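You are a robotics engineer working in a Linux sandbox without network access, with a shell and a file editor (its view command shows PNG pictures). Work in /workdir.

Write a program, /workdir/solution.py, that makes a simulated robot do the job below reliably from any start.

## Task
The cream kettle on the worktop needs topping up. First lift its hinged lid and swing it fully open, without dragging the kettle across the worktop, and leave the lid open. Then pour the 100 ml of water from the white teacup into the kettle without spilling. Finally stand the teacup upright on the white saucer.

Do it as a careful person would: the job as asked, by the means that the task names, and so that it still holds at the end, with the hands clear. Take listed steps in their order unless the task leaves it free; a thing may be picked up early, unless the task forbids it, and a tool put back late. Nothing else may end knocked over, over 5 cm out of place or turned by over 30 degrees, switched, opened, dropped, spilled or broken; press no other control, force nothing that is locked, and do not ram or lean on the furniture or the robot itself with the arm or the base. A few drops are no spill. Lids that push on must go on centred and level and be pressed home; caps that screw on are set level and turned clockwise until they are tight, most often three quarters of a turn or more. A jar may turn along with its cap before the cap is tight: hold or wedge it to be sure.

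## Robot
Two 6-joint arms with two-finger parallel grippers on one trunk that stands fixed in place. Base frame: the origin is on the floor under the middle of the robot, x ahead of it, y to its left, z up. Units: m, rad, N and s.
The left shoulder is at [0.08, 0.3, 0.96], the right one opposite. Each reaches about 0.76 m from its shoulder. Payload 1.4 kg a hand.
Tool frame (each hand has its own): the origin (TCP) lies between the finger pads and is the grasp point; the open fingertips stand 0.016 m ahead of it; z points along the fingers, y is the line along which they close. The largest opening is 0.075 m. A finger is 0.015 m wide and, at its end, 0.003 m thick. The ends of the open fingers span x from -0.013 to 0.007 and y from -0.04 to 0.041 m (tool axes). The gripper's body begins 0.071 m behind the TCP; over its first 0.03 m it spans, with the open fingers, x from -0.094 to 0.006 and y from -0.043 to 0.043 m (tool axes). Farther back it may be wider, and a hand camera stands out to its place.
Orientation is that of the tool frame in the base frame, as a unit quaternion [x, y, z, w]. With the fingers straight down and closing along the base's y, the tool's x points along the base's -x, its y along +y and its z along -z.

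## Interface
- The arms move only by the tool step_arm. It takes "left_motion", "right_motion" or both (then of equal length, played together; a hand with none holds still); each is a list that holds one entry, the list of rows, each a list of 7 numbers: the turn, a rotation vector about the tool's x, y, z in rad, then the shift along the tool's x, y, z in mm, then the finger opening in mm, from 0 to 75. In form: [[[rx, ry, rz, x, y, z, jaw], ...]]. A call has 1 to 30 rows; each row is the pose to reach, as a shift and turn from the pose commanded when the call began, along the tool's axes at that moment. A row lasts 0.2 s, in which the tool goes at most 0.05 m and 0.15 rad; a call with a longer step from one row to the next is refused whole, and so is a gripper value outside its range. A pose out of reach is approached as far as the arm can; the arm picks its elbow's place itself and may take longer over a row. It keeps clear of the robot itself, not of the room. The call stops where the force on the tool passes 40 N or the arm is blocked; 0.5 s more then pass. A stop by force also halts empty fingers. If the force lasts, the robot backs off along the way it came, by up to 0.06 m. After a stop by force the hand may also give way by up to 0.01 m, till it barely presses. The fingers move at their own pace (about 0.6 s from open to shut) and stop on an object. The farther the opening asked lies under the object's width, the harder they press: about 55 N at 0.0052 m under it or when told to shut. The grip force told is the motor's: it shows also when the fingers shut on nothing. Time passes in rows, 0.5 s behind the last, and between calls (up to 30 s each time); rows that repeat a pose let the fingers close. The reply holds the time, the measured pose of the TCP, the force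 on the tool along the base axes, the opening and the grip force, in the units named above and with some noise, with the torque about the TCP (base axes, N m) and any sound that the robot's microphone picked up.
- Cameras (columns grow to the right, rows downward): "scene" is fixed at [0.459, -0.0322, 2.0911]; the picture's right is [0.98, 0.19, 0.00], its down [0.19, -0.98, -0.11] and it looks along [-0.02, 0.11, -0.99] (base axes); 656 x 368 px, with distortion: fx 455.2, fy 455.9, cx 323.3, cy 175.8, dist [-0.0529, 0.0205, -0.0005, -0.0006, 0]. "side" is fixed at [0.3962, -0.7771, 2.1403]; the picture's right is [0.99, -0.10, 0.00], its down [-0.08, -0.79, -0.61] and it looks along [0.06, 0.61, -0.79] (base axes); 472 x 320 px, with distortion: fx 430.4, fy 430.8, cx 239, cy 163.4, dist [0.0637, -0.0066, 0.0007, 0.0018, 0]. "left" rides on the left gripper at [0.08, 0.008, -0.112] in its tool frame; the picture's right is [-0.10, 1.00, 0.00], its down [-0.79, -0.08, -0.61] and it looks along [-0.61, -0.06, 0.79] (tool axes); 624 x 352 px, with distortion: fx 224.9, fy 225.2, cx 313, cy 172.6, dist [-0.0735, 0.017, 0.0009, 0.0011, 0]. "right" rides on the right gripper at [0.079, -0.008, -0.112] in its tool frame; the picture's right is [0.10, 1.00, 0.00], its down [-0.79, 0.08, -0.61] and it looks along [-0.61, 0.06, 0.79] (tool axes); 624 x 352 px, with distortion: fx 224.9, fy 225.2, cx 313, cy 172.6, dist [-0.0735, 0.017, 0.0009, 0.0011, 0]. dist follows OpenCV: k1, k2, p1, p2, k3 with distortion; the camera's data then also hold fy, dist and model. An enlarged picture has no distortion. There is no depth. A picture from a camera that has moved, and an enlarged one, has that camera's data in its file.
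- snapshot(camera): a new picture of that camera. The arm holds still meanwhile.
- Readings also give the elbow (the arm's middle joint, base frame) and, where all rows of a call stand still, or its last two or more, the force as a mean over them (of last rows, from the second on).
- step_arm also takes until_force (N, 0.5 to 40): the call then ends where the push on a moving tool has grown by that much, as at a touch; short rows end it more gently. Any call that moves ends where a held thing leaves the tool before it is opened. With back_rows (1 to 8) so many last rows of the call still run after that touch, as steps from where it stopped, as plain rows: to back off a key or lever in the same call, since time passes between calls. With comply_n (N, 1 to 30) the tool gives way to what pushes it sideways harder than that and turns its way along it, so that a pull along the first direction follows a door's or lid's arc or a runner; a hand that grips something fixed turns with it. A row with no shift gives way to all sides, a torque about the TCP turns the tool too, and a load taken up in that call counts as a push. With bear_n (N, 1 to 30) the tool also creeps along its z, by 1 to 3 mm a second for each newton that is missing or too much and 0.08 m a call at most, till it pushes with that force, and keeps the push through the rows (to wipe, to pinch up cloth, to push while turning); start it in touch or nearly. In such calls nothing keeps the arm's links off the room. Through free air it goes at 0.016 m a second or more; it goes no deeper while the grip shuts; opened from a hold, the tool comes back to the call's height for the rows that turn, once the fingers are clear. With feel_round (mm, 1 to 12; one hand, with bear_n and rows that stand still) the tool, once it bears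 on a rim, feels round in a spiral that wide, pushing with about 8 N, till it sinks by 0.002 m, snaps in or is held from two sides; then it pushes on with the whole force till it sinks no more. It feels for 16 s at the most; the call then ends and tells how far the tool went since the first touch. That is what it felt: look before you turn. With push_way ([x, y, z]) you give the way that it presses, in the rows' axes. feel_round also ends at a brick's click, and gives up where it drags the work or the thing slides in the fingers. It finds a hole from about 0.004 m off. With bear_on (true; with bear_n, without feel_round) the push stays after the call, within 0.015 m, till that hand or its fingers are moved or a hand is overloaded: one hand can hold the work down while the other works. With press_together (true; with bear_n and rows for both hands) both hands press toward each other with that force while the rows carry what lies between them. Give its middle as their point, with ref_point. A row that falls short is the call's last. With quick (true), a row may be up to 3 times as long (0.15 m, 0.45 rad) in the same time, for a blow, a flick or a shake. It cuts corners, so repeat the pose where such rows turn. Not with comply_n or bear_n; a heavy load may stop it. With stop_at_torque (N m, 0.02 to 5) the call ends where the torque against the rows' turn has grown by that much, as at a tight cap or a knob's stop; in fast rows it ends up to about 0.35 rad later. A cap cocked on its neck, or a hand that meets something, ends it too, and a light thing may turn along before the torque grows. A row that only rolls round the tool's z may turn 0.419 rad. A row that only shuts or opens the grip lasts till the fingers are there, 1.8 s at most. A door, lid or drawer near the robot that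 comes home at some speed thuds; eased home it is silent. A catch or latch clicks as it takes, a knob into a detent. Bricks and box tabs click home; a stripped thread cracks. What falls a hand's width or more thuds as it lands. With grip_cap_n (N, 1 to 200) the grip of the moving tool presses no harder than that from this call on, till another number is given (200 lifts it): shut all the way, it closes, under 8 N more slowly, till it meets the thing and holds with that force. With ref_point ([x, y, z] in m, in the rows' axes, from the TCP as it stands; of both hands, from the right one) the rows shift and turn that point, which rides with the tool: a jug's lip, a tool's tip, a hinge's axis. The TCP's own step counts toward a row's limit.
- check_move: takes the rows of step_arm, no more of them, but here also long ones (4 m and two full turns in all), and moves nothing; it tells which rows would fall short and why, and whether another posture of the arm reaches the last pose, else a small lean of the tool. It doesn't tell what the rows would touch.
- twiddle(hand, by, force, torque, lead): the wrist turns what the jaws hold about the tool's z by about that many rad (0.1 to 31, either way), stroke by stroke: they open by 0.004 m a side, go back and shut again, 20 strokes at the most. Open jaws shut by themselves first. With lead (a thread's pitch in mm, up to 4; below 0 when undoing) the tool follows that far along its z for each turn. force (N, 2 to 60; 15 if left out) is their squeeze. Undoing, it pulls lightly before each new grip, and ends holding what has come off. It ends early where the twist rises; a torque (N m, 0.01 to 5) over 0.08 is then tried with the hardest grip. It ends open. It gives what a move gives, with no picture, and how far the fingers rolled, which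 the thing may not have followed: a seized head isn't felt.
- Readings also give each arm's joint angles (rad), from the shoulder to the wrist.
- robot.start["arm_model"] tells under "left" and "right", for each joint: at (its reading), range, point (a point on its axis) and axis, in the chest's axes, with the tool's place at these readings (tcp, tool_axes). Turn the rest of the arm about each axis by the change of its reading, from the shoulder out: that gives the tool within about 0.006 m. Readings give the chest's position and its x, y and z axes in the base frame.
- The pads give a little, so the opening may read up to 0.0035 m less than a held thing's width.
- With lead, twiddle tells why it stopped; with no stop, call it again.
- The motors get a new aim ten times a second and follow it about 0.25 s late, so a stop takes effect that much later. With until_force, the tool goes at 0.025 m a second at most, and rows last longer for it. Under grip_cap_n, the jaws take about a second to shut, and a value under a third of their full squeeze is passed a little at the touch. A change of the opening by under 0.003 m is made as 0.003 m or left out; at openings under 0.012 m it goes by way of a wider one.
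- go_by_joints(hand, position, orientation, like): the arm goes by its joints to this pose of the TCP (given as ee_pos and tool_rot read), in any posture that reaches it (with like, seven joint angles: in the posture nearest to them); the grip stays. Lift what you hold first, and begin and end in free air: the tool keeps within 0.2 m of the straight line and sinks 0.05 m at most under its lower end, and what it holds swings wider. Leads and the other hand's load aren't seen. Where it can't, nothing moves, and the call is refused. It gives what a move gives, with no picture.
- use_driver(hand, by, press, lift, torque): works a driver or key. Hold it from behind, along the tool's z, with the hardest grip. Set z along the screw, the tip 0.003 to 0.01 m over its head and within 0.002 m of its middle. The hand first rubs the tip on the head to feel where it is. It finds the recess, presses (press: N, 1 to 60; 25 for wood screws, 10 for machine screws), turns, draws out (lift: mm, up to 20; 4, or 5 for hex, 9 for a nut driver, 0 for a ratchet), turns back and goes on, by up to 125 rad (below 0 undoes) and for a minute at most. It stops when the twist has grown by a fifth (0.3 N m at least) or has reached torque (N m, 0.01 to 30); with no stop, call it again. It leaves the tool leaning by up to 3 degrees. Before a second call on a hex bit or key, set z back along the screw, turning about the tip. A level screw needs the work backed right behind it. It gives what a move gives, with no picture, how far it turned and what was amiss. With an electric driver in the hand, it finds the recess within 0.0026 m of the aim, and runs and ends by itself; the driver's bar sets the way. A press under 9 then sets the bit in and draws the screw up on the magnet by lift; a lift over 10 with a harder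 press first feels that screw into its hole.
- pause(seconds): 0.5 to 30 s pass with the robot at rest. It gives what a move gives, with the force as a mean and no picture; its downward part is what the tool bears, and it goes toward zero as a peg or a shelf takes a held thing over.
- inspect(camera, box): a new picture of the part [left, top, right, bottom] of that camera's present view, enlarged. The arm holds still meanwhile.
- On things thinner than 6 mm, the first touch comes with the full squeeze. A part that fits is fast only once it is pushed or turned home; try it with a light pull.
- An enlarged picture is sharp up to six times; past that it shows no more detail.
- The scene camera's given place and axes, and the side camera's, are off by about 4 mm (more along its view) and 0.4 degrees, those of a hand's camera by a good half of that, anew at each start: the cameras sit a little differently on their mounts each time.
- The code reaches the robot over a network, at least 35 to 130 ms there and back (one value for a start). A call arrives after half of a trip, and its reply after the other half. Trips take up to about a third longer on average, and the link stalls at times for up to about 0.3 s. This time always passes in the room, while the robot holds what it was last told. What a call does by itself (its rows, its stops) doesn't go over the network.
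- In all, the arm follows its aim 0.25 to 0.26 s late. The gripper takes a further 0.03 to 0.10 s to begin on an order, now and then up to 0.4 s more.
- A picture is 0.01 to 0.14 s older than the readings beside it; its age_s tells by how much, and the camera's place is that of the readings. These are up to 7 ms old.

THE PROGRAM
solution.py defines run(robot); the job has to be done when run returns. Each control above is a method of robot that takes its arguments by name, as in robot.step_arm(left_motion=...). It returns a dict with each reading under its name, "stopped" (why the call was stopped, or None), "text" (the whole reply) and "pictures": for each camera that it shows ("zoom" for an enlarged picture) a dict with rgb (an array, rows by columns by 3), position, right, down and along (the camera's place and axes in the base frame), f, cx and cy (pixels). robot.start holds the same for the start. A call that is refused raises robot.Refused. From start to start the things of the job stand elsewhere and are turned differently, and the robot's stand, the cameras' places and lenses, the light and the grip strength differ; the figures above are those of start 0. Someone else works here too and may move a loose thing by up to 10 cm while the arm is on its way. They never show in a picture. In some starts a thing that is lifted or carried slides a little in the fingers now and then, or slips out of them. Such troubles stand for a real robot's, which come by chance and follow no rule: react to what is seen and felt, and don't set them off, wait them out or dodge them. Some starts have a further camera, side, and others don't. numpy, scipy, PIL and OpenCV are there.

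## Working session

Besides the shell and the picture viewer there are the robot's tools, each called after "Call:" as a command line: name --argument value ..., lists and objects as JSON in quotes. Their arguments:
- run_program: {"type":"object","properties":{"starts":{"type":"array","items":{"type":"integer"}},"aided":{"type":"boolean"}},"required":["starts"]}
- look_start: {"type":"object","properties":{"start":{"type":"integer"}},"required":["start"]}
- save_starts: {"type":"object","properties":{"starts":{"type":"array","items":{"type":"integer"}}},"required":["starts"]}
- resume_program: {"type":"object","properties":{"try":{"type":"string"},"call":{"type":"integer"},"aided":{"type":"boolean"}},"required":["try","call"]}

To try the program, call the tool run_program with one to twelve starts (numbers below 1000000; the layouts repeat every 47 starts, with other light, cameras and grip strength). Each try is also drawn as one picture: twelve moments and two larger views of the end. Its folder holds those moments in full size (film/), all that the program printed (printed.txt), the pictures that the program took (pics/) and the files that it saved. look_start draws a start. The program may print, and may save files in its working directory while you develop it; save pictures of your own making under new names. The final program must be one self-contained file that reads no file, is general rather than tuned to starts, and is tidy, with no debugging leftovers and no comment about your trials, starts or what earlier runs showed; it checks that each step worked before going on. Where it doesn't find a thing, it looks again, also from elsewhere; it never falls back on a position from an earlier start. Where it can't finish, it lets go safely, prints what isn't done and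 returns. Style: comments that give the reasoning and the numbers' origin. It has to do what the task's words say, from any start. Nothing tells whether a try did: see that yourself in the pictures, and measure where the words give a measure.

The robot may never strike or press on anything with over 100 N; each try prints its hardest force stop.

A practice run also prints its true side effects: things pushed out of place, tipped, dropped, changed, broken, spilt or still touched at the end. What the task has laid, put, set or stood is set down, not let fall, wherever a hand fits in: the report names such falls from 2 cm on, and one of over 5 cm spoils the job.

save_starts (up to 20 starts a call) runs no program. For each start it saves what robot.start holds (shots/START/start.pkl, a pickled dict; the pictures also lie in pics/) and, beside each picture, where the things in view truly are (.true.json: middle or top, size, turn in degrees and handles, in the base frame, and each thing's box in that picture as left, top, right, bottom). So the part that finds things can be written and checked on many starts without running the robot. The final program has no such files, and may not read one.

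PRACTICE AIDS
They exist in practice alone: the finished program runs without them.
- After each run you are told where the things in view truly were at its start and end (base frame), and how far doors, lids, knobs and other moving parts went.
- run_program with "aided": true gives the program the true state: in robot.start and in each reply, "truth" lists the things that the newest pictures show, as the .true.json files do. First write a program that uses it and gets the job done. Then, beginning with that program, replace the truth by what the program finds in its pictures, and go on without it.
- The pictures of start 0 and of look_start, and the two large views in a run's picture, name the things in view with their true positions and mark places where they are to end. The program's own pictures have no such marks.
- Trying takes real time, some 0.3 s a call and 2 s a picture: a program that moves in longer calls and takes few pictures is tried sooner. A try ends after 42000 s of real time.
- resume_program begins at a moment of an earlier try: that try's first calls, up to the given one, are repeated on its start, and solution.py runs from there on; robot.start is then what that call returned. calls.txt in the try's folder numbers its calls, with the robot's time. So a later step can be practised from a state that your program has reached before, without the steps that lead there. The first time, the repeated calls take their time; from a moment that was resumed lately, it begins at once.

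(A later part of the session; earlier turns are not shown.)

```bash
cd /workdir && cat src/b_sight.py
```

```text
# ---------------------------------------------------------------------------- seeing
# A thing is drawn as convex parts: (frame it rides on, tone, points). Its outline in a picture is
# where the tone changes, and a fit moves that outline onto the picture's edges. PLAIN parts (the
# shiny spout) and HIDDEN ones (the robot) only cover what lies behind them.

DARK, CREAM, WHITE, PLAIN, HIDDEN = 1, 2, 3, 4, 5


def model_parts():
    """For each thing, its round parts and those that tell how it is turned."""
    dome = turned(LID_PROFILE)
    cut = dome[:, 0] < LID_FRONT
    dome[cut, 2] = np.minimum(dome[cut, 2], 0.2005)
    dome[cut, 0] = LID_FRONT
    head = turned([(0.009, -KNOB_HALF), (KNOB_R, -0.002), (KNOB_R, 0.002), (0.009, KNOB_HALF)], 24, KNOB)
    stem = turned([(0.005, -0.014), (0.005, -KNOB_HALF)], 12, KNOB)
    paddle = block((-0.0127, 0.0127), (-0.0127, 0.0127), (-0.002, 0.002)) @ rot(Z, -SWITCH_YAW) + SWITCH
    spout = np.array([SPOUT_TIP, [LID_FRONT, 0.04, KETTLE_TOP], [LID_FRONT, -0.04, KETTLE_TOP], [-0.06, 0, 0.17]])
    body = turned([(0.0776, KETTLE_FOOT), (0.0771, 0.03), (0.0687, 0.11), (KETTLE_TOP_R, KETTLE_TOP)])
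    foot = turned([(KETTLE_FOOT_R - 0.0004, 0.0), (KETTLE_FOOT_R, KETTLE_FOOT)])
    saucer = turned([(0.04, 0.0), (SAUCER_R, SAUCER_TOP - 0.0015), (SAUCER_R, SAUCER_TOP - 0.0005)], 64)
    cup_bar = [CUP_HANDLE_R, CUP_HANDLE_HALF_WIDTH, CUP_HANDLE_R]
    round_parts = {"kettle": [("kettle", DARK, foot), ("kettle", CREAM, body), ("lid", DARK, dome)],
                   "cup": [("cup", WHITE, turned(CUP_PROFILE))],
                   "saucer": [("saucer", WHITE, saucer)]}
    others = {"kettle": [("kettle", PLAIN, spout), ("kettle", DARK, paddle), ("lid", DARK, head), ("lid", DARK, stem)]
              + [("kettle", DARK, rod(a, b, KETTLE_HANDLE_R)) for a, b in zip(KETTLE_HANDLE, KETTLE_HANDLE[1:])],
              "cup": [("cup", WHITE, rod(a, b, cup_bar)) for a, b in zip(CUP_HANDLE, CUP_HANDLE[1:])],
              "saucer": []}
    return round_parts, {thing: round_parts[thing] + others[thing] for thing in others}


ROUND_PARTS, PARTS = model_parts()


def gripper_parts(jaw):
    """The gripper's convex parts in its tool frame, as measured in pictures."""
    parts = [block((-0.094, 0.006), (-0.043, 0.043), (-0.085, -0.062)),
             rod(np.array([-0.044, 0, -0.1]), np.array([-0.044, 0, -0.17]), 0.03)]
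    for s in (1, -1):
        finger = np.concatenate([block((-0.009, 0.007), (0.0, 0.003), (0.017,)),
                                 block((-0.094, 0.007), (0.0, 0.026), (-0.05, -0.066))])
        parts.append((finger + [0, jaw / 2, 0]) * [1, s, 1])
    return parts


class Picture:
    """One picture with its camera's data and the readings of that moment."""

    def __init__(self, camera, data, joints, jaws):
        self.camera, self.joints, self.jaws = camera, joints, jaws
        self.pose = frame(np.array([data["right"], data["down"], data["along"]]).T, data["position"])
        self.focal = np.array([data["f"], data.get("fy", data["f"])])
        self.centre = np.array([data["cx"], data["cy"]])
        self.dist = np.asarray(data.get("dist", np.zeros(5)), float)
        self.lab = cv2.cvtColor(np.asarray(data["rgb"], np.float32) / 255, cv2.COLOR_RGB2Lab)
        self.size = np.array(self.lab.shape[1::-1])
        # Worktop and walls fill most of any view, and the dark parts have under half their lightness.
        light = cv2.GaussianBlur(self.lab[..., 0], (0, 0), 0.8)
        self.paleness = np.clip((light / np.percentile(light, 80) - 0.5) / 0.2, 0, 1)[..., None]
        self.slopes = {}

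    def pixels(self, pose, points):
        """Where points appear with the camera at pose (OpenCV's lens model), and their depth."""
        local = (points - pose[:3, 3]) @ pose[:3, :3]
        xy = local[..., :2] / np.maximum(local[..., 2:], 0.01)
        x, y = xy[..., 0], xy[..., 1]
        k1, k2, p1, p2, k3 = self.dist
        r2 = np.minimum(x * x + y * y, 4.0)     # the polynomial holds only within the field of view
        gain = 1 + r2 * (k1 + r2 * (k2 + r2 * k3))
        bent = np.stack([x * gain + 2 * p1 * x * y + p2 * (r2 + 2 * x * x),
                         y * gain + 2 * p2 * x * y + p1 * (r2 + 2 * y * y)], -1)
        return bent * self.focal + self.centre, local[..., 2]

    def inside(self, uv, border=3):
        return ((uv >= border) & (uv <= self.size - 1 - border)).all(-1)

    def at(self, image, uv):
        """An image's values at uv, interpolated."""
        flat = uv.reshape(-1, 2).astype(np.float32)
        count = len(flat)
        flat = np.resize(flat, (count // 1024 + 1, 1024, 2))    # remap takes maps of limited width
        values = cv2.remap(image, flat, None, cv2.INTER_LINEAR, borderMode=cv2.BORDER_REPLICATE)
        return values.reshape(-1, image.shape[2])[:count].reshape(uv.shape[:-1] + image.shape[2:])

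    def slope(self, blur):
        """Gradients of lightness and of yellowness, in units of the picture's own grain."""
        if blur not in self.slopes:
            layers = []
            for channel, least in ((0, 0.12), (2, 0.1)):
                smooth = cv2.GaussianBlur(self.lab[..., channel], (0, 0), blur)
                pair = np.stack(np.gradient(smooth)[::-1], -1)
                layers.append(pair / max(2 * np.percentile(np.abs(pair), 40), least / blur))
            self.slopes[blur] = np.concatenate(layers, -1).astype(np.float32)
        return self.slopes[blur]

    def edge(self, uv, normal, tone, blur):
        """Strength of the edge that a part of this tone would make at uv, less what runs across it."""
        g = self.at(self.slope(blur), uv)
        light = g[..., 0] * normal[..., 0] + g[..., 1] * normal[..., 1]
        yellow = g[..., 2] * normal[..., 0] + g[..., 3] * normal[..., 1]
        across = np.abs(g[..., 0] * normal[..., 1] - g[..., 1] * normal[..., 0])
        strength = np.where(tone == DARK, (light - across) / 4,
                            np.where(tone == CREAM, -yellow, np.abs(light) - 2 * across))
        return np.maximum(strength, 0)

    def shade_fits(self, uv, normal, tone, blur):
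        """From 0 to 1: whether it is as dark or as pale just inside the outline as the tone asks."""
        pale = self.at(self.paleness, uv - (1 + blur) * normal)[..., 0]
        return np.where(tone == DARK, 1 - 0.8 * pale, 0.2 + 0.8 * pale)

    def agreement(self, uv, normal, tone, blur):
        """From 0 to 1 for each outline point; capped, so that one hard edge can't outvote the rest."""
        strength = self.edge(uv, normal, tone, blur)
        return strength / (strength + 2.0) * self.shade_fits(uv, normal, tone, blur) * self.inside(uv)


class Outline:
    """The visible outline of some parts: the frame each point rides on, its place there, its look."""

    def __init__(self, picture, camera, frames, parts, hidden=(), spacing=4.0):
        layers = [(name, tone, points, carry(frames[name], points)) for name, tone, points in parts]
        layers += [("", HIDDEN, None, points) for points in hidden]
        eye = camera[:3, 3]

        def distance(layer):
            # Parts stacked on one axis hide each other in the order of their height from the eye.
            points = layer[3]
            level = np.clip(eye[2], points[:, 2].min(), points[:, 2].max())
            return np.linalg.norm(np.r_[points[:, :2].mean(0), level] - eye)

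        layers.sort(key=distance, reverse=True)
        labels = np.full(picture.size[::-1], -1, np.int16)
        drawn = []
        for index, (name, tone, points, world) in enumerate(layers):
            uv, depth = picture.pixels(camera, world)
            ahead = depth > 0.015
            if ahead.sum() < 3 or (tone != HIDDEN and not ahead.all()):
                continue
            uv = np.clip(uv[ahead], -2000, 2000)
            hull = cv2.convexHull(uv.astype(np.float32), returnPoints=False)[:, 0]
            cv2.fillConvexPoly(labels, np.round(uv[hull] * 8).astype(np.int32), index, shift=3)
            if tone >= PLAIN:
                cv2.polylines(labels, [np.round(uv[hull]).astype(np.int32)], True, index, 4)
                continue
            ends = np.r_[hull, hull[0]]
            run = np.r_[0, np.cumsum(np.linalg.norm(np.diff(uv[ends], axis=0), axis=1))]
            steps = np.arange(0, run[-1], max(spacing, run[-1] / 150))
            local = np.stack([np.interp(steps, run, points[ends, k]) for k in range(3)], -1)
            way = unit(np.diff(uv[ends], axis=0))[np.searchsorted(run, steps, "right") - 1]
            drawn.append((index, name, tone, local, np.stack([way[:, 1], -way[:, 0]], -1)))

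        self.labels, self.size = labels, picture.size
        self.tones = np.array([layer[1] for layer in layers] + [0])
        self.owners = np.array([layer[0] for layer in layers] + [""])
        columns = [(np.zeros(0, "U6"), np.zeros(0, int), np.zeros((0, 3)), np.zeros((0, 2)))]
        for index, name, tone, local, normal in drawn:
            uv = picture.pixels(camera, carry(frames[name], local))[0]
            within, beyond = self.label(uv - 1.5 * normal), self.label(uv + 2 * normal)
            behind = self.tones[beyond]
            shows = picture.inside(uv) & (within == index) & (behind < PLAIN)
            shows &= (behind != tone) | ((tone == WHITE) & (self.owners[beyond] != name))
            shows &= behind != DARK
            count = shows.sum()
            columns.append((np.full(count, name), np.full(count, tone), local[shows], normal[shows]))
        self.rides, self.tone, self.local, self.normal = (np.concatenate(c) for c in zip(*columns))

    def label(self, uv):
        spot = np.clip(np.round(uv).astype(int), 0, self.size - 1)
        return self.labels[spot[..., 1], spot[..., 0]]

    def of(self, thing):
        return (self.rides == thing) | ((self.rides == "lid") & (thing == "kettle"))

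    def points(self, frames):
        world = np.empty_like(self.local)
        for name in set(self.rides):
            mine = self.rides == name
            world[mine] = carry(frames[name], self.local[mine])
        return world


def six(across, up, lean, turn):
    """Spreads of a pose: level shift, upward shift, lean and turn about the upright."""
    return np.array([across, across, up, lean, lean, turn])


class Sight:
    """An iterated Kalman filter over the things' poses and the errors of the arms and cameras."""

    # Constant joint offsets, a shift at the arm's foot and one at the tool, and the elbow's sag
    # explain the hands' true poses to about 2 mm and 0.35 degrees; "play" stands for the rest and
    # fades as the arm moves on. The cameras' spreads are those that the robot's description gives.
    PLAY = deg([0.15, 0.15, 0.2, 0.3, 0.3, 0.3])
    ARM_SPREADS = {"joints": deg([0.8, 1.0, 2.2, 3.5, 2.2, 3.0]), "foot": np.full(3, 0.012),
                   "tool": np.full(3, 0.004), "sag": deg([1.0]), "play": PLAY,
                   "mount": six(0.0015, 0.002, deg(0.25), deg(0.25))}
    FIXED_CAMERA = six(0.004, 0.007, deg(0.4), deg(0.4))

    def __init__(self):
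        spreads = {thing: np.full(6, 1e-4) for thing in PARTS}
        spreads["lid"] = np.array([1e-3])
        spreads.update({camera: self.FIXED_CAMERA for camera in ("scene", "side")})
        spreads.update({(hand, k): v for hand in SIDE for k, v in self.ARM_SPREADS.items()})
        ends = np.cumsum([len(v) for v in spreads.values()])
        self.slot = {k: np.arange(e - len(v), e) for (k, v), e in zip(spreads.items(), ends)}
        self.mean = np.zeros(ends[-1])
        self.cov = np.diag(np.concatenate(list(spreads.values())) ** 2)
        self.base = {}          # the pose from which each known thing's six numbers count
        self.holder = None      # the hand whose tool frame carries the cup's base pose
        self.seen_at = {}
        self.random = np.random.default_rng(0)

    # ---- what is known

    def reset(self, key, spread, value=0.0):
        i = self.slot[key]
        self.cov[i, :] = self.cov[:, i] = 0.0
        self.cov[i, i], self.mean[i] = np.square(spread), value

    def loosen(self, key, spread):
        i = self.slot[key]
        self.cov[i, i] += np.square(spread)

    def put(self, thing, pose, spread, holder=None):
        self.base[thing] = pose
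        self.reset(thing, np.maximum(spread, 1e-4))
        if thing == "cup":
            self.holder = holder

    def spread(self, key):
        return np.sqrt(self.cov.diagonal()[self.slot[key]])

    @property
    def lid(self):
        return float(self.mean[self.slot["lid"]][0])

    def pose(self, thing, x=None):
        """A thing's pose in the base frame; for a held cup, in the holder's tool frame."""
        return self.base[thing] @ small_pose((self.mean if x is None else x)[self.slot[thing]])

    def offsets(self, hand, q, x):
        # The sag goes with the forearm's lever about the elbow.
        error = x[self.slot[hand, "joints"]] + x[self.slot[hand, "play"]] + np.zeros_like(q)
        error[..., 2] += x[self.slot[hand, "sag"]][0] * np.sin(q[..., 1] + q[..., 2] - FOREARM_BEND)
        return error

    def arm(self, hand, q, x=None):
        """Like forward(), but where the arm truly is at these joint readings."""
        x = self.mean if x is None else x
        tool, joints, axis = forward(hand, q + self.offsets(hand, q, x))
        foot = x[self.slot[hand, "foot"]]
        return shift(foot) @ tool @ shift(x[self.slot[hand, "tool"]]), joints + foot, axis

    def readings_for(self, hand, T):
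        """Like solve(), but the joint readings at which the tool truly has these poses."""
        x = self.mean
        q = solve(hand, shift(-x[self.slot[hand, "foot"]]) @ T @ shift(-x[self.slot[hand, "tool"]]))
        readings = q[0] - self.offsets(hand, q[0], x)
        room = np.minimum(readings - JOINT_LOW, JOINT_HIGH - readings).min(-1)
        return readings, np.minimum(np.minimum(room, q[1]), readings[..., 2] - FOREARM_BEND - LEAST_ELBOW)

    def frames(self, joints, x=None):
        x = self.mean if x is None else x
        frames = {thing: self.pose(thing, x) for thing in self.base}
        if "kettle" in frames:
            frames["lid"] = frames["kettle"] @ lid_swing(x[self.slot["lid"]][0])
        if self.holder:
            frames["cup"] = self.arm(self.holder, joints[self.holder], x)[0] @ frames["cup"]
        return frames

    def camera(self, picture, x=None):
        x, name = self.mean if x is None else x, picture.camera
        if name not in SIDE:
            return picture.pose @ small_pose(x[self.slot[name]])
        q = picture.joints[name]
        mount = inverse(forward(name, q)[0]) @ picture.pose @ small_pose(x[self.slot[name, "mount"]])
        return self.arm(name, q, x)[0] @ mount

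    def robot_parts(self, picture):
        parts = []
        for hand in SIDE:
            tool, joints, _ = self.arm(hand, picture.joints[hand])
            parts += [carry(tool, part) for part in gripper_parts(picture.jaws[hand])]
            if hand != picture.camera:
                parts += [rod(a, b, 0.045) for a, b in zip(joints, joints[1:])]
        return parts

    # ---- fitting

    def fade_play(self, picture):
        for hand in SIDE:
            q, i = picture.joints[hand], self.slot[hand, "play"]
            kept = np.exp(-np.linalg.norm(q - self.seen_at.get(hand, q)) / 0.8)
            self.mean[i] *= kept
            self.cov[i, :] *= kept
            self.cov[:, i] *= kept
            self.cov[i, i] += (1 - kept ** 2) * self.PLAY ** 2
            self.seen_at[hand] = q

    def fit(self, picture, things):
        """Fit these things to a picture. Gives the new mean and covariance, and for each thing the
        share of its visible outline that lies on edges, with that outline's length in pixels."""
        self.fade_play(picture)
        keys = list(things) + ["lid"] * ("kettle" in things)
        keys += [picture.camera] if picture.camera not in SIDE else []
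        for hand in sorted({picture.camera, self.holder if "cup" in things else None} & set(SIDE)):
            keys += [(hand, k) for k in self.ARM_SPREADS]
        active = np.concatenate([self.slot[k] for k in keys])
        prior = self.cov[np.ix_(active, active)]
        stiffness = np.linalg.inv(prior)
        gain = self.cov[:, active] @ stiffness
        hidden = self.robot_parts(picture)
        parts = [p for thing in things for p in PARTS[thing]]
        parts += [(n, PLAIN, p) for thing in self.base if thing not in things for n, _, p in PARTS[thing]]

        def linearise(change, spacing):
            x = self.mean + gain @ change
            outline = Outline(picture, self.camera(picture, x), self.frames(picture.joints, x), parts, hidden, spacing)

            def where(x):
                return picture.pixels(self.camera(picture, x), outline.points(self.frames(picture.joints, x)))

            uv, depth = where(x)
            slopes = [(where(x + 1e-5 * (np.arange(len(x)) == i))[0] - uv) / 1e-5 for i in active]
            return outline, uv, picture.focal[0] / np.maximum(depth, 0.02) / 1000, np.stack(slopes, -1)

        # Coarse to fine: random draws from what is still possible, scored on blurred edges.
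        change, cloud, nothing = np.zeros(len(active)), prior, (self.mean, self.cov, {t: (0.0, 0) for t in things})
        for blur, draws in ((4.0, 4000), (2.5, 2000), (1.5, 1000), (1.0, 600)):
            outline, uv, _, J = linearise(change, 6.0)
            if len(uv) < 10:
                return nothing
            tried = self.random.standard_normal((draws, len(active))) @ np.linalg.cholesky(cloud).T
            tried[0] = 0.0
            moved = uv + (tried @ J.reshape(-1, len(active)).T).reshape(draws, -1, 2)
            cost = (((change + tried) @ stiffness) * (change + tried)).sum(1)
            score = picture.agreement(moved, outline.normal, outline.tone, blur).sum(1)
            along = np.einsum("pi,pij->pj", outline.normal, J)
            pinned = np.linalg.inv(stiffness + 2 * along.T @ along / len(uv) / blur ** 2)
            # Only the part of the best draw that shows in the picture is kept; the rest is chance.
            shows = along.T @ along
            change = np.linalg.solve(stiffness + shows, shows @ (change + tried[np.argmax(score - 0.1 * cost)]))
            cloud = (pinned + pinned.T) / 2

        # Then Gauss-Newton on the nearest edge along each point's normal. A point is good to half
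        # a pixel or half a millimetre, and the errors of neighbouring points go together.
        for reach in (4.0, 3.0, 2.0, 2.0):
            outline, uv, per_mm, J = linearise(change, 4.0)
            if len(uv) < 10:
                return nothing
            noise = np.maximum(0.6, 0.5 * per_mm)
            offsets = noise[:, None] * np.linspace(-1.5, 1.5, 25) * reach
            normal, tone = outline.normal[:, None], outline.tone[:, None]
            strength = picture.edge(uv[:, None] + offsets[..., None] * normal, normal, tone, 0.8)
            peak = strength.argmax(1)
            miss = offsets[np.arange(len(uv)), peak]
            found = (peak > 0) & (peak < 24) & (strength.max(1) > 1.5)
            found &= picture.shade_fits(uv, outline.normal, outline.tone, 1.0) > 0.3
            along = np.einsum("pi,pij->pj", outline.normal, J)
            step = np.zeros(len(active))
            for _ in range(4):
                weight = found / (1 + ((miss - along @ step) / noise) ** 2) / noise ** 2 / 6
                information = stiffness + along.T @ (weight[:, None] * along)
                step = np.linalg.solve(information, along.T @ (weight * miss) - stiffness @ change)
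            change = change + step
        found &= np.abs(miss - along @ step) < 2 * noise
        cov = self.cov - gain @ (prior - np.linalg.inv(information)) @ gain.T
        support = {t: (found[outline.of(t)].sum() / max(outline.of(t).sum(), 1), 4 * outline.of(t).sum())
                   for t in things}
        self.last = (outline, found)
        return self.mean + gain @ change, (cov + cov.T) / 2, support

    # ---- searching

    def water(self, picture, places):
        """How much greener (Lab units) than its rim the inside of a cup at these places looks:
        3 to 6 with water in it, about 0 without. It needs a view from well above."""
        camera = self.camera(picture)
        inside, rim = (picture.at(picture.lab, picture.pixels(camera, places[:, None] + turned([ring], 12))[0])
                       for ring in ((0.012, 0.045), (CUP_R, CUP_TOP)))
        return np.median(rim[..., 1], 1) - np.median(inside[..., 1], 1)

    def search(self, picture, thing, low, high, count=3, full=False):
        """The likeliest poses of a standing thing between two corners, best first, with scores."""
        camera, frames = self.camera(picture), self.frames(picture.joints)
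        hidden = self.robot_parts(picture)
        hidden += [carry(frames[n], p) for other in self.base if other != thing and other != "saucer"
                   for n, _, p in PARTS[other]]

        def scores(x, y, yaw, parts, shifts, blur):
            own = {thing: standing(x, y, yaw), "lid": standing(x, y, yaw) @ lid_swing(self.lid)}
            outline = Outline(picture, camera, own, parts, (), 4.0)
            if len(outline.local) < 10:
                return np.zeros(len(shifts))
            pick = np.linspace(0, len(outline.local) - 1, min(len(outline.local), 200)).astype(int)
            uv = picture.pixels(camera, outline.points(own)[pick] + shifts[:, None])[0]
            seen = picture.inside(uv) & (cover.label(uv) < 0)
            votes = picture.agreement(uv, outline.normal[pick], outline.tone[pick], blur) * seen
            # What is hidden neither counts for a place nor fully against it.
            share = votes.sum(1) / (0.5 * seen.sum(1) + 0.5 * len(pick))
            if full and picture.camera not in SIDE:
                share *= np.clip(self.water(picture, shifts + [x, y, WORKTOP]) / 2.0, 0.4, 1.0)
            return share

        cover = Outline(picture, camera, {}, [], hidden)
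        middle = np.r_[(np.asarray(low) + high) / 2, WORKTOP]
        per_m = picture.focal[0] / np.linalg.norm(middle - camera[:3, 3])
        pace, tile = 0.003, 0.12
        blur = float(np.clip(np.round(per_m * pace * 0.6, 1), 1.0, 3.0))
        round_parts = [p for p in ROUND_PARTS[thing] if p[0] != "lid" or self.lid < deg(10)]
        shifts = block(*[np.arange(-tile / 2, tile / 2, pace)] * 2, (0.0,))
        spots, marks = [], []
        for x, y in zip(*grid(*(np.arange(a + tile / 2, b + tile / 2, tile) for a, b in zip(low, high)))):
            spots.append(shifts[:, :2] + [x, y])
            marks.append(scores(x, y, 0.0, round_parts, shifts, blur))
        spots, marks = np.concatenate(spots), np.concatenate(marks)
        marks[(spots > high).any(1)] = 0.0
        results = []
        near = block(*[np.arange(-0.006, 0.0061, 0.0015)] * 2, (0.0,))
        yaws = deg(np.arange(0, 360, 6)) if len(PARTS[thing]) > 1 else [0.0]
        for _ in range(count):
            spot = spots[marks.argmax()]
            marks[np.linalg.norm(spots - spot, axis=1) < 0.025] = 0.0
            table = np.array([scores(*spot, yaw, PARTS[thing], near, blur) for yaw in yaws])
            i, j = np.unravel_index(table.argmax(), table.shape)
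            results.append((table[i, j], standing(*(spot + near[j, :2]), yaws[i])))
        return sorted(results, key=lambda result: -result[0])
```

```bash
cd /workdir && cat src/c_room.py src/d_l_lid_plans.py
```

```text
# ---------------------------------------------------------------------------- clearances

def hand_balls(jaw):
    """The hand as balls (x, y, z, radius) in its tool frame; the fingers' balls come first."""
    fingers = []
    for z, back, thick in ((0.0145, -0.008, 0.003), (0.005, -0.019, 0.006), (-0.008, -0.032, 0.010),
                           (-0.026, -0.05, 0.015), (-0.043, -0.075, 0.021), (-0.055, -0.094, 0.025)):
        r = thick / 2
        for x in np.linspace(back + r, 0.006 - r, 3 if z > -0.03 else 4):
            fingers += [(x, s * (jaw / 2 + r), z, r) for s in (1, -1)]
    rail = [(x, y, -0.074, 0.014) for x in (-0.082, -0.044, -0.006) for y in (-0.032, 0.0, 0.032)]
    motors = [(-0.044, 0, z, 0.033) for z in (-0.1, -0.135, -0.166)] + [(-0.08, 0, -0.097, 0.018)]
    camera = [(0.087, 0, -0.12, 0.019)] + [(x, 0, -0.12, 0.009) for x in (0.0, 0.02, 0.04, 0.06)]
    return np.array(fingers + rail + motors + camera)


def cup_balls():
    """The cup as balls (x, y, z, radius) in its own frame."""
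    wall = turned([(r - 0.003, np.clip(z, 0.003, CUP_TOP - 0.003)) for r, z in CUP_PROFILE[::2] + CUP_PROFILE[-1:]], 14)
    return np.r_[np.c_[wall, np.full(len(wall), 0.003)], np.c_[CUP_HANDLE, np.full(len(CUP_HANDLE), 0.006)]]


CUP_BALLS = cup_balls()


def arm_balls(joints, axis):
    """Centres and radii of balls that cover the links, from what forward() gives."""
    mix = np.array([[0.5, 0.5, 0, 0], [0, 1, 0, 0], [0, 0.75, 0.25, 0], [0, 0.5, 0.5, 0], [0, 0.25, 0.75, 0],
                    [0, 0, 1, 0], [0, 0, 0, 1]])
    centres = mix @ joints
    centres[..., -1, :] += 0.05 * axis      # the last wrist motor stands out along its axis
    return centres, np.array([0.045, 0.06, 0.06, 0.052, 0.045, 0.046, 0.04])


def to_bars(points, corners):
    """Distance from points to a chain of straight bars."""
    distance = np.inf
    for a, b in zip(corners, corners[1:]):
        share = np.clip((points - a) @ (b - a) / ((b - a) @ (b - a)), 0, 1)
        distance = np.minimum(distance, np.linalg.norm(points - a - share[..., None] * (b - a), axis=-1))
    return distance


def to_corner(a, b):
    """Distance to the region where both a and b are negative."""
    return np.hypot(np.maximum(a, 0), np.maximum(b, 0)) + np.minimum(np.maximum(a, b), 0)


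def to_kettle(p):
    r, z = np.hypot(p[..., 0], p[..., 1]), p[..., 2]
    wall = np.interp(z, [0.03, KETTLE_TOP], [KETTLE_FOOT_R, KETTLE_TOP_R])
    spout = to_corner(to_bars(p, np.array([[-0.045, 0, 0.16], [-0.066, 0, 0.197]])) - 0.018, z - SPOUT_TIP[2])
    return np.minimum.reduce([to_corner(r - wall, z - KETTLE_TOP), spout,
                              to_bars(p, KETTLE_HANDLE[[0, 1, 3, 4, 6, 7]]) - KETTLE_HANDLE_R - 0.002,
                              to_bars(p, np.array([SWITCH * [0.6, 0.6, 1], SWITCH])) - 0.025])


def to_lid(p):
    r = np.hypot(p[..., 0], p[..., 1])
    top = np.interp(r, *np.array(LID_PROFILE[:0:-1]).T)
    return to_corner(np.maximum(r - LID_R, LID_FRONT - p[..., 0]), np.maximum(p[..., 2] - top, KETTLE_TOP - p[..., 2]))


def to_knob(p):
    p = p - KNOB
    return to_corner(np.hypot(p[..., 0], p[..., 1]) - KNOB_R, np.abs(p[..., 2] + 0.005) - KNOB_HALF - 0.005)


def to_cup(p):
    wall = np.interp(p[..., 2], *np.array(CUP_PROFILE).T[::-1])
    return to_corner(np.hypot(p[..., 0], p[..., 1]) - wall, np.maximum(p[..., 2] - CUP_TOP, -p[..., 2]))


def to_cup_handle(p):
    return to_bars(p, CUP_HANDLE[[0, 1, 2, 3, 5]]) - CUP_HANDLE_HALF_WIDTH


def to_saucer(p):
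    return to_corner(np.hypot(p[..., 0], p[..., 1]) - SAUCER_R, p[..., 2] - SAUCER_TOP)


def to_hand(p, jaw):
    """The same shape as hand_balls(), with the gap between the fingers counted as solid."""
    x, y, z = p[..., 0], np.abs(p[..., 1]), p[..., 2]
    side = np.maximum(np.maximum(x - 0.007, -0.096 - x), (1.237 * (z - 0.0145) - 0.008 - x) / 1.59)
    fingers = to_corner(np.maximum(side, np.maximum(z - 0.017, -0.088 - z)),
                        y - jaw / 2 - np.clip(0.003 + 0.317 * (0.0145 - z), 0.003, 0.026))
    rail = to_corner(np.abs(x + 0.044) - 0.052, to_corner(y - 0.046, np.abs(z + 0.074) - 0.014))
    return np.minimum.reduce([fingers, rail, to_bars(p, np.array([[-0.044, 0, -0.1], [-0.044, 0, -0.166]])) - 0.035,
                              to_bars(p, np.array([[0, 0, -0.12], [0.087, 0, -0.12]])) - 0.019])


def other(hand):
    return "left" if hand == "right" else "right"


class Room:
    """What one arm has to keep clear of: the fittings, the things where they stand, the other arm."""

    # The fittings were measured in the fixed cameras' pictures, from the worktop's front edge:
    # the wall cupboard's handles begin 0.25 m behind it at a height of 1.45 m, bottles stand from
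    # 0.46 m behind it, the coffee machine from 0.23 m behind it and well right of the saucer.
    LOW_THINGS = 0.025      # the kettle's base and the like lie flatter than this

    def __init__(self, sight, hand, edge, other_joints, other_jaw=JAW_OPEN, lid=None):
        self.sight, self.hand, self.edge = sight, hand, edge
        tool, self.other_links, axis = sight.arm(other(hand), other_joints)
        self.into_other, self.other_jaw = inverse(tool), other_jaw
        self.other_motor = self.other_links[-1] + 0.05 * axis
        self.poses = {thing: sight.pose(thing) for thing in sight.base if thing != "cup" or not sight.holder}
        self.lid = sight.lid if lid is None else lid

    def distance(self, points, skip=(), lid=None):
        """Distance from points (..., n, 3) to the nearest obstacle not named in skip."""
        x, y, z = np.moveaxis(points, -1, 0)
        found = [to_corner(self.edge + 0.24 - x, 1.445 - z), self.edge + 0.46 - x,
                 np.hypot(x, y) - 0.07, to_bars(points, self.other_links) - 0.055,
                 np.linalg.norm(points - self.other_motor, axis=-1) - 0.04,
                 to_hand(carry(self.into_other, points), self.other_jaw)]
        if "worktop" not in skip:
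            found.append(z - WORKTOP - self.LOW_THINGS)
        local = {thing: carry(inverse(pose), points) for thing, pose in self.poses.items()}
        if "kettle" in local:
            on_lid = carry(inverse(lid_swing(self.lid if lid is None else lid)), local["kettle"])
            found += [measure(p) for name, measure, p in (("kettle", to_kettle, local["kettle"]), ("lid", to_lid, on_lid),
                                                          ("knob", to_knob, on_lid)) if name not in skip]
        if "cup" in local:
            found += [measure(local["cup"]) for name, measure in (("cup", to_cup), ("cup handle", to_cup_handle))
                      if name not in skip]
        if "saucer" in local:
            found.append(to_corner(self.edge + 0.22 - x, np.maximum(y - self.poses["saucer"][1, 3] + 0.19, z - 1.2)))
            if "saucer" not in skip:
                found.append(to_saucer(local["saucer"]))
        return np.minimum.reduce(found)

    def clearance(self, q, jaw, touching=(), cup=None, resting=(), lid=None):
        """Least clearance of the arm at joint readings q (..., 6). The fingers may be at the things
        named in touching. cup is a held cup's pose in the tool frame; it may be at those in resting."""
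        tool, joints, axis = self.sight.arm(self.hand, q)
        balls = hand_balls(jaw)
        fingers = np.abs(balls[:, 1]) >= jaw / 2 + balls[:, 3] - 1e-9
        fingers &= balls[:, 2] > -0.05
        centres, radii = arm_balls(joints, axis)
        groups = [(carry(tool, balls[fingers, :3]), balls[fingers, 3], touching),
                  (np.concatenate([carry(tool, balls[~fingers, :3]), centres], -2), np.r_[balls[~fingers, 3], radii], ())]
        if cup is not None:
            groups.append((carry(tool @ cup, CUP_BALLS[:, :3]), CUP_BALLS[:, 3], resting))
        least = np.minimum.reduce([(self.distance(p, skip, lid) - r).min(-1) for p, r, skip in groups])
        # The camera on its stalk can reach the arm's own links when the wrist is folded.
        lens = carry(tool, np.array([[0.087, 0, -0.12]]))
        return np.minimum(least, (np.linalg.norm(centres[..., :6, :] - lens, axis=-1) - radii[:6]).min(-1) - 0.01)


def between(a, b, count):
    """Poses on the straight way from a to b."""
    share = np.linspace(0, 1, count)[:, None]
    turn = to_vector(b[:3, :3] @ a[:3, :3].T)
    return frame(from_vector(share * turn) @ a[:3, :3], a[:3, 3] + share * (b[:3, 3] - a[:3, 3]))


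def gap(a, b):
    """Distance and angle between poses."""
    cosine = ((a[..., :3, :3] * b[..., :3, :3]).sum((-1, -2)) - 1) / 2
    return np.linalg.norm(a[..., :3, 3] - b[..., :3, 3], axis=-1), np.arccos(np.clip(cosine, -1, 1))


def find_route(start, goal, stations, leg, length):
    """The first clear way straight, by one station or by two; leg gives joint paths or None."""
    direct = leg(start, goal)
    if direct is not None:
        return direct
    outs, ins = [], []
    for station in sorted(stations, key=lambda s: length(start, s) + length(s, goal))[:120]:
        first, last = leg(start, station), leg(station, goal)
        if first is not None and last is not None:
            return np.r_[first, last]
        outs += [(station, first)] * (first is not None)
        ins += [(station, last)] * (last is not None)
    pairs = sorted(((a, b) for a in outs[:15] for b in ins[:15]), key=lambda pair: length(pair[0][0], pair[1][0]))
    for (a, first), (b, last) in pairs:
        middle = leg(a, b)
        if middle is not None:
            return np.r_[first, middle, last]
    return None


TRAVEL_GAP = 0.025      # kept on the way: about twice the worst error of tracking and calibration
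JOINT_ROOM = 0.04       # kept to the joints' ends, for corrections


def gaps_hold(clear, wanted):
    """Whether a path keeps the wanted clearance; from and to tighter ends it may build up slowly."""
    steps = np.arange(len(clear)) * 0.0015
    needed = np.minimum(wanted, np.minimum(clear[0] + steps, clear[-1] + steps[::-1]) - 0.004)
    return bool((clear >= needed).all())


def free_route(room, start, goal, jaw, wanted=TRAVEL_GAP):
    """Joint path of an empty hand."""
    def leg(a, b):
        path = np.linspace(a, b, int(np.abs((b - a) * [2.5, 2.5, 2, 1, 1, 0.6]).max() / 0.06) + 3)
        return path if gaps_hold(room.clearance(path, jaw), wanted) else None

    random = np.random.default_rng(1)
    stations = start + random.uniform(0, 1, (600, 1)) * (goal - start)
    stations += random.normal(0, 1, (600, 6)) * [0.3, 0.4, 0.35, 0.4, 0.3, 0.3] - [0, 0.2, 0, 0, 0, 0]
    stations = np.clip(stations, JOINT_LOW + [0, 0.6, 0.6, 0, 0, 0] + 0.15, JOINT_HIGH - [0, 0, 0.4, 0, 0, 0] - 0.15)
    stations = stations[room.clearance(stations, jaw) > wanted + 0.01]
    return find_route(start, goal, stations, leg, lambda a, b: np.linalg.norm((b - a) * [2, 2, 1.5, 1, 1, 0.6]))


def cup_route(room, grip, start, goal, wanted=TRAVEL_GAP):
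    """Joint path that carries the cup between two upright poses and keeps it upright."""
    def joints(cups):
        q, space = room.sight.readings_for(room.hand, cups @ inverse(grip))
        return q, space, room.clearance(q, CUP_WALL, cup=grip)

    def leg(a, b):
        distance, angle = gap(a, b)
        q, space, clear = joints(between(a, b, int(max(distance / 0.015, angle / 0.08)) + 3))
        fine = space.min() >= min(JOINT_ROOM, space[0], space[-1]) and np.abs(np.diff(q, axis=0)).max() < 0.35
        return q if fine and gaps_hold(clear, wanted) else None

    random = np.random.default_rng(1)
    line = between(start, goal, 800)
    stations = frame(rot(Z, random.normal(0, 0.4, 800)) @ line[:, :3, :3],
                     line[:, :3, 3] + random.normal(0, 1, (800, 3)) * [0.08, 0.08, 0.07] + [-0.03, 0, 0.05])
    _, space, clear = joints(stations)
    return find_route(start, goal, stations[(space > 0.1) & (clear > wanted + 0.005)], leg,
                      lambda a, b: np.dot(gap(a, b), [1, 0.1]))


# ---------------------------------------------------------------------------- choosing how to open the lid
# The lid has a catch that takes more than the kettle weighs, so one hand steadies the kettle while
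# the other lifts the knob. Past the catch the lid swings freely, and it stays up only at its stop.
# Where the knob leaves the arm's reach on the way, the other hand pushes on from underneath.

PARK = {hand: solve(hand, frame(aim(0.9 * SIDE[hand], 0.8, 0), [0.25, 0.55 * SIDE[hand], 1.12]))[0] for hand in SIDE}
KNOB_JAW, HANDLE_JAW = 0.045, 0.046         # 11 mm to spare on each side
KNOB_IN_HAND = np.array([-0.002, 0.0, 0.005])   # well on the pads, with the fingertips 2 mm or more over the lid
FINGERTIP = np.array([0.003, 0.0, 0.014])
SPOUT_TOP = np.array([-0.065, 0.0, 0.1955])     # where FINGERTIP is when it bears on the middle of the spout
SWING = np.r_[deg([0, 9, 17, 23, 30, 40, 50, 60, 71]), LID_OPEN]
STAND_OFF = 0.055


def rate(room, poses, jaw, **how):
    """Joint readings for tool poses (..., 4, 4), the room to the arm's limits and the clearance."""
    q, space = room.sight.readings_for(room.hand, poses)
    clear = np.full(space.shape, -1.0)
    within = space > 0
    if within.any():
        how = {k: v[within] if k == "cup" and v.ndim > 2 else v for k, v in how.items()}
        clear[within] = room.clearance(q[within], jaw, **how)
    return q, space, clear


def ease(space, clear, least=0.004):
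    """Worth of a pose, up to 2: more than 0.4 rad and 18 mm to spare are of no further use."""
    worth = np.minimum(space, 0.4) / 0.4 + np.minimum(clear, 0.018) / 0.018
    return np.where((space > JOINT_ROOM) & (clear > least), worth, -np.inf)


def backed(poses, distance):
    return poses @ shift([0, 0, -distance])


def on_knob(grip, angle):
    """Tool pose in the kettle's frame. A grip is an azimuth, the fingers' tilt to the shut lid, and
    the rate at which that tilt changes as the lid swings, the knob pivoting between the pads."""
    azimuth, tilt, pivot = np.moveaxis(np.asarray(grip), -1, 0)
    return lid_swing(angle) @ frame(aim(azimuth, tilt + pivot * angle, 0.0), KNOB) @ shift(-KNOB_IN_HAND)


def knob_grips(room):
    """Grips on the knob as (worth, grip, how far it can swing the lid), one for each way of coming at it."""
    kettle, balls = room.poses["kettle"], hand_balls(2 * KNOB_R)
    pivots = np.r_[np.arange(-1.2, 0.1, 0.15), 0.15, 0.35, 0.6]
    grips = np.stack(grid(deg(np.arange(0, 360, 7.5)), deg([52, 62, 72, 80, 87]), pivots), -1)
    worth = ease(*rate(room, kettle @ backed(on_knob(grips, 0.0), STAND_OFF), KNOB_JAW, lid=0.0)[1:])
    best, reach = np.full(len(grips), -np.inf), np.zeros(len(grips))
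    for angle in SWING:
        alive = np.flatnonzero(np.isfinite(worth))
        poses = on_knob(grips[alive], angle)
        here = ease(*rate(room, kettle @ poses, KNOB_JAW, touching=("knob", "lid"), lid=angle)[1:])
        over_lid = (to_lid(carry(inverse(lid_swing(angle)) @ poses, balls[:, :3])) - balls[:, 3]).min(-1)
        worth[alive] = np.minimum(worth[alive], np.where(over_lid > 0.001, here, -np.inf))
        if angle > deg(15):
            # Going all the way is worth most; a steep or a pivoting grip is less sure.
            total = (worth + (2.5 if angle == LID_OPEN else 2.5 * min(angle, 0.7))
                     - 0.6 * np.maximum(deg(72) - grips[:, 1], 0) - 0.35 * np.abs(grips[:, 2]) * angle)
            reach[total > best] = angle
            best = np.maximum(best, total)
    order = best.reshape(-1, len(pivots)).argmax(1) + np.arange(0, len(best), len(pivots))
    return [(best[i], grips[i], reach[i]) for i in order if np.isfinite(best[i])]


def steadying_poses():
    """Ways to hold the kettle down, in its frame: kind, opening, poses, where each begins, worth."""
    azimuth, tilt, roll = grid(deg(np.arange(0, 360, 7.5)), deg([45, 55, 65, 75, 83]), deg([0, -35, 35, -70, 70]))
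    spout = frame(aim(azimuth, tilt, roll), SPOUT_TOP) @ shift(-FINGERTIP)
    azimuth, tilt, height = grid(deg(np.arange(0, 360, 7.5)), deg([50, 62, 74, 86]), [0.105, 0.125, 0.145])
    bar = np.c_[np.interp(height, KETTLE_HANDLE[[4, 3], 2], KETTLE_HANDLE[[4, 3], 0]), 0 * height, height]
    handle = frame(aim(azimuth, tilt, 0.0), bar) @ shift([0.003, 0, 0.004])
    # The spout lies in front of the knob, so a plain push does; the handle has to be twisted, too.
    return [("spout", 0.0, spout, shift(0.025 * Z) @ backed(spout, 0.02), 1.0 - 0.2 * np.abs(roll)),
            ("handle", HANDLE_JAW, handle, backed(handle, STAND_OFF), np.zeros(len(handle)))]


def under_lid(push, angle):
    """Poses in the kettle's frame at which shut fingers just bear the lid from below. A push is the
    tool's azimuth, tilt and roll, and how far from the hinge and to the side it ends on the lid."""
    azimuth, tilt, roll, last, side = np.moveaxis(np.asarray(push), -1, 0)
    radius = 0.085 + (last - 0.085) * np.clip(angle / LID_OPEN, 0, 1)
    lid, balls = lid_swing(angle), hand_balls(0.0)
    spot = lid @ shift(np.stack([HINGE[0] - radius, side, KETTLE_TOP + 0 * side], -1))
    poses = frame(aim(azimuth, tilt, roll), spot[..., :3, 3]) @ shift(-FINGERTIP)
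    p = carry(inverse(lid) @ poses, balls[:, :3])
    beneath = np.maximum(np.hypot(p[..., 0], p[..., 1]) - LID_R, LID_FRONT - p[..., 0]) < balls[:, 3]
    depth = np.where(beneath, p[..., 2] + balls[:, 3] - KETTLE_TOP, 0.0).max(-1)
    return shift(-depth[..., None] * lid[:3, 2]) @ poses


def plan_push(room, start):
    """The best push that takes the lid over at the angle start, with its worth."""
    kettle = room.poses["kettle"]
    pushes = np.stack(grid(deg(np.arange(-82.5, 83, 7.5)), deg([65, 80, 92, 104]), deg([0, -45, 45, -80, 80]),
                           [0.08, 0.055, 0.035], [0.0, -0.025, 0.025]), -1)
    alone = Room(room.sight, room.hand, room.edge, PARK[other(room.hand)])
    stages = [(alone, angle, 0.0) for angle in np.linspace(LID_OPEN + deg(4), start, 4)]
    worth = np.full(len(pushes), np.inf)
    for where, angle, back in stages + [(room, start - deg(3), 0.0), (room, start - deg(3), STAND_OFF)]:
        pushes, worth = pushes[worth > -np.inf], worth[worth > -np.inf]
        poses = under_lid(pushes, angle)
        here = ease(*rate(where, kettle @ backed(poses, back), 0.0, touching=("lid", "knob"), lid=angle)[1:])
        # The fingertip, and not an edge farther back, should do the pushing.
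        tips = carry(inverse(lid_swing(angle)) @ poses, FINGERTIP[None])[:, 0]
        worth = np.minimum(worth, here - 20 * np.maximum(KETTLE_TOP - tips[:, 2] - 0.006, 0))
        if not np.isfinite(worth).any():
            return -np.inf, None
    worth += 6 * (pushes[:, 3] - 0.08) - 4 * np.abs(pushes[:, 4])
    return worth.max(), pushes[worth.argmax()]


def plan_lid(sight, edge, steadied=True):
    """The best way to open the lid as a dict, or None."""
    kettle = sight.pose("kettle")
    options, holds = [], {}
    for hand in SIDE:
        room = Room(sight, hand, edge, PARK[other(hand)])
        options += [(worth, hand, grip, reach) for worth, grip, reach in knob_grips(room)]
        holds[hand] = []
        for kind, jaw, poses, starts, worth in steadying_poses():
            worth = worth + np.minimum(ease(*rate(room, kettle @ starts, jaw, lid=0.0)[1:]),
                                       ease(*rate(room, kettle @ poses, jaw, touching=("kettle",), lid=deg(6))[1:]))
            keep = np.argsort(-worth)[:min(np.isfinite(worth).sum(), 150)]
            holds[hand] += [(kind, jaw, poses[keep], starts[keep], worth[keep])] * (len(keep) > 0)

    best, pushes = None, {}
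    for worth, hand, grip, reach in sorted(options, key=lambda option: -option[0]):
        if best and worth + 3.0 * steadied < best["worth"] + 0.2:
            break
        plan = {"worth": worth, "hand": hand, "grip": grip, "reach": reach, "hold": None, "push": None}

        def beside(angle):
            q = sight.readings_for(hand, kettle @ on_knob(grip, angle))[0]
            return Room(sight, other(hand), edge, q, KNOB_JAW)

        if steadied:
            room, top = beside(deg(3)), -np.inf
            for kind, jaw, poses, starts, alone in holds[other(hand)]:
                both = alone + ease(*rate(room, kettle @ poses, jaw, touching=("kettle",), lid=deg(6))[1:]) - 2.0
                if both.max() > top:
                    top, i = both.max(), both.argmax()
                    plan["hold"] = (kind, jaw, poses[i], starts[i])
            plan["worth"] += top
        if reach < LID_OPEN and np.isfinite(plan["worth"]) and (not best or plan["worth"] > best["worth"]):
            value, plan["push"] = plan_push(beside(reach), reach)
            plan["worth"] += (value - 2.0) / 2
        if np.isfinite(plan["worth"]) and (not best or plan["worth"] > best["worth"]):
            best = plan
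    return best
```

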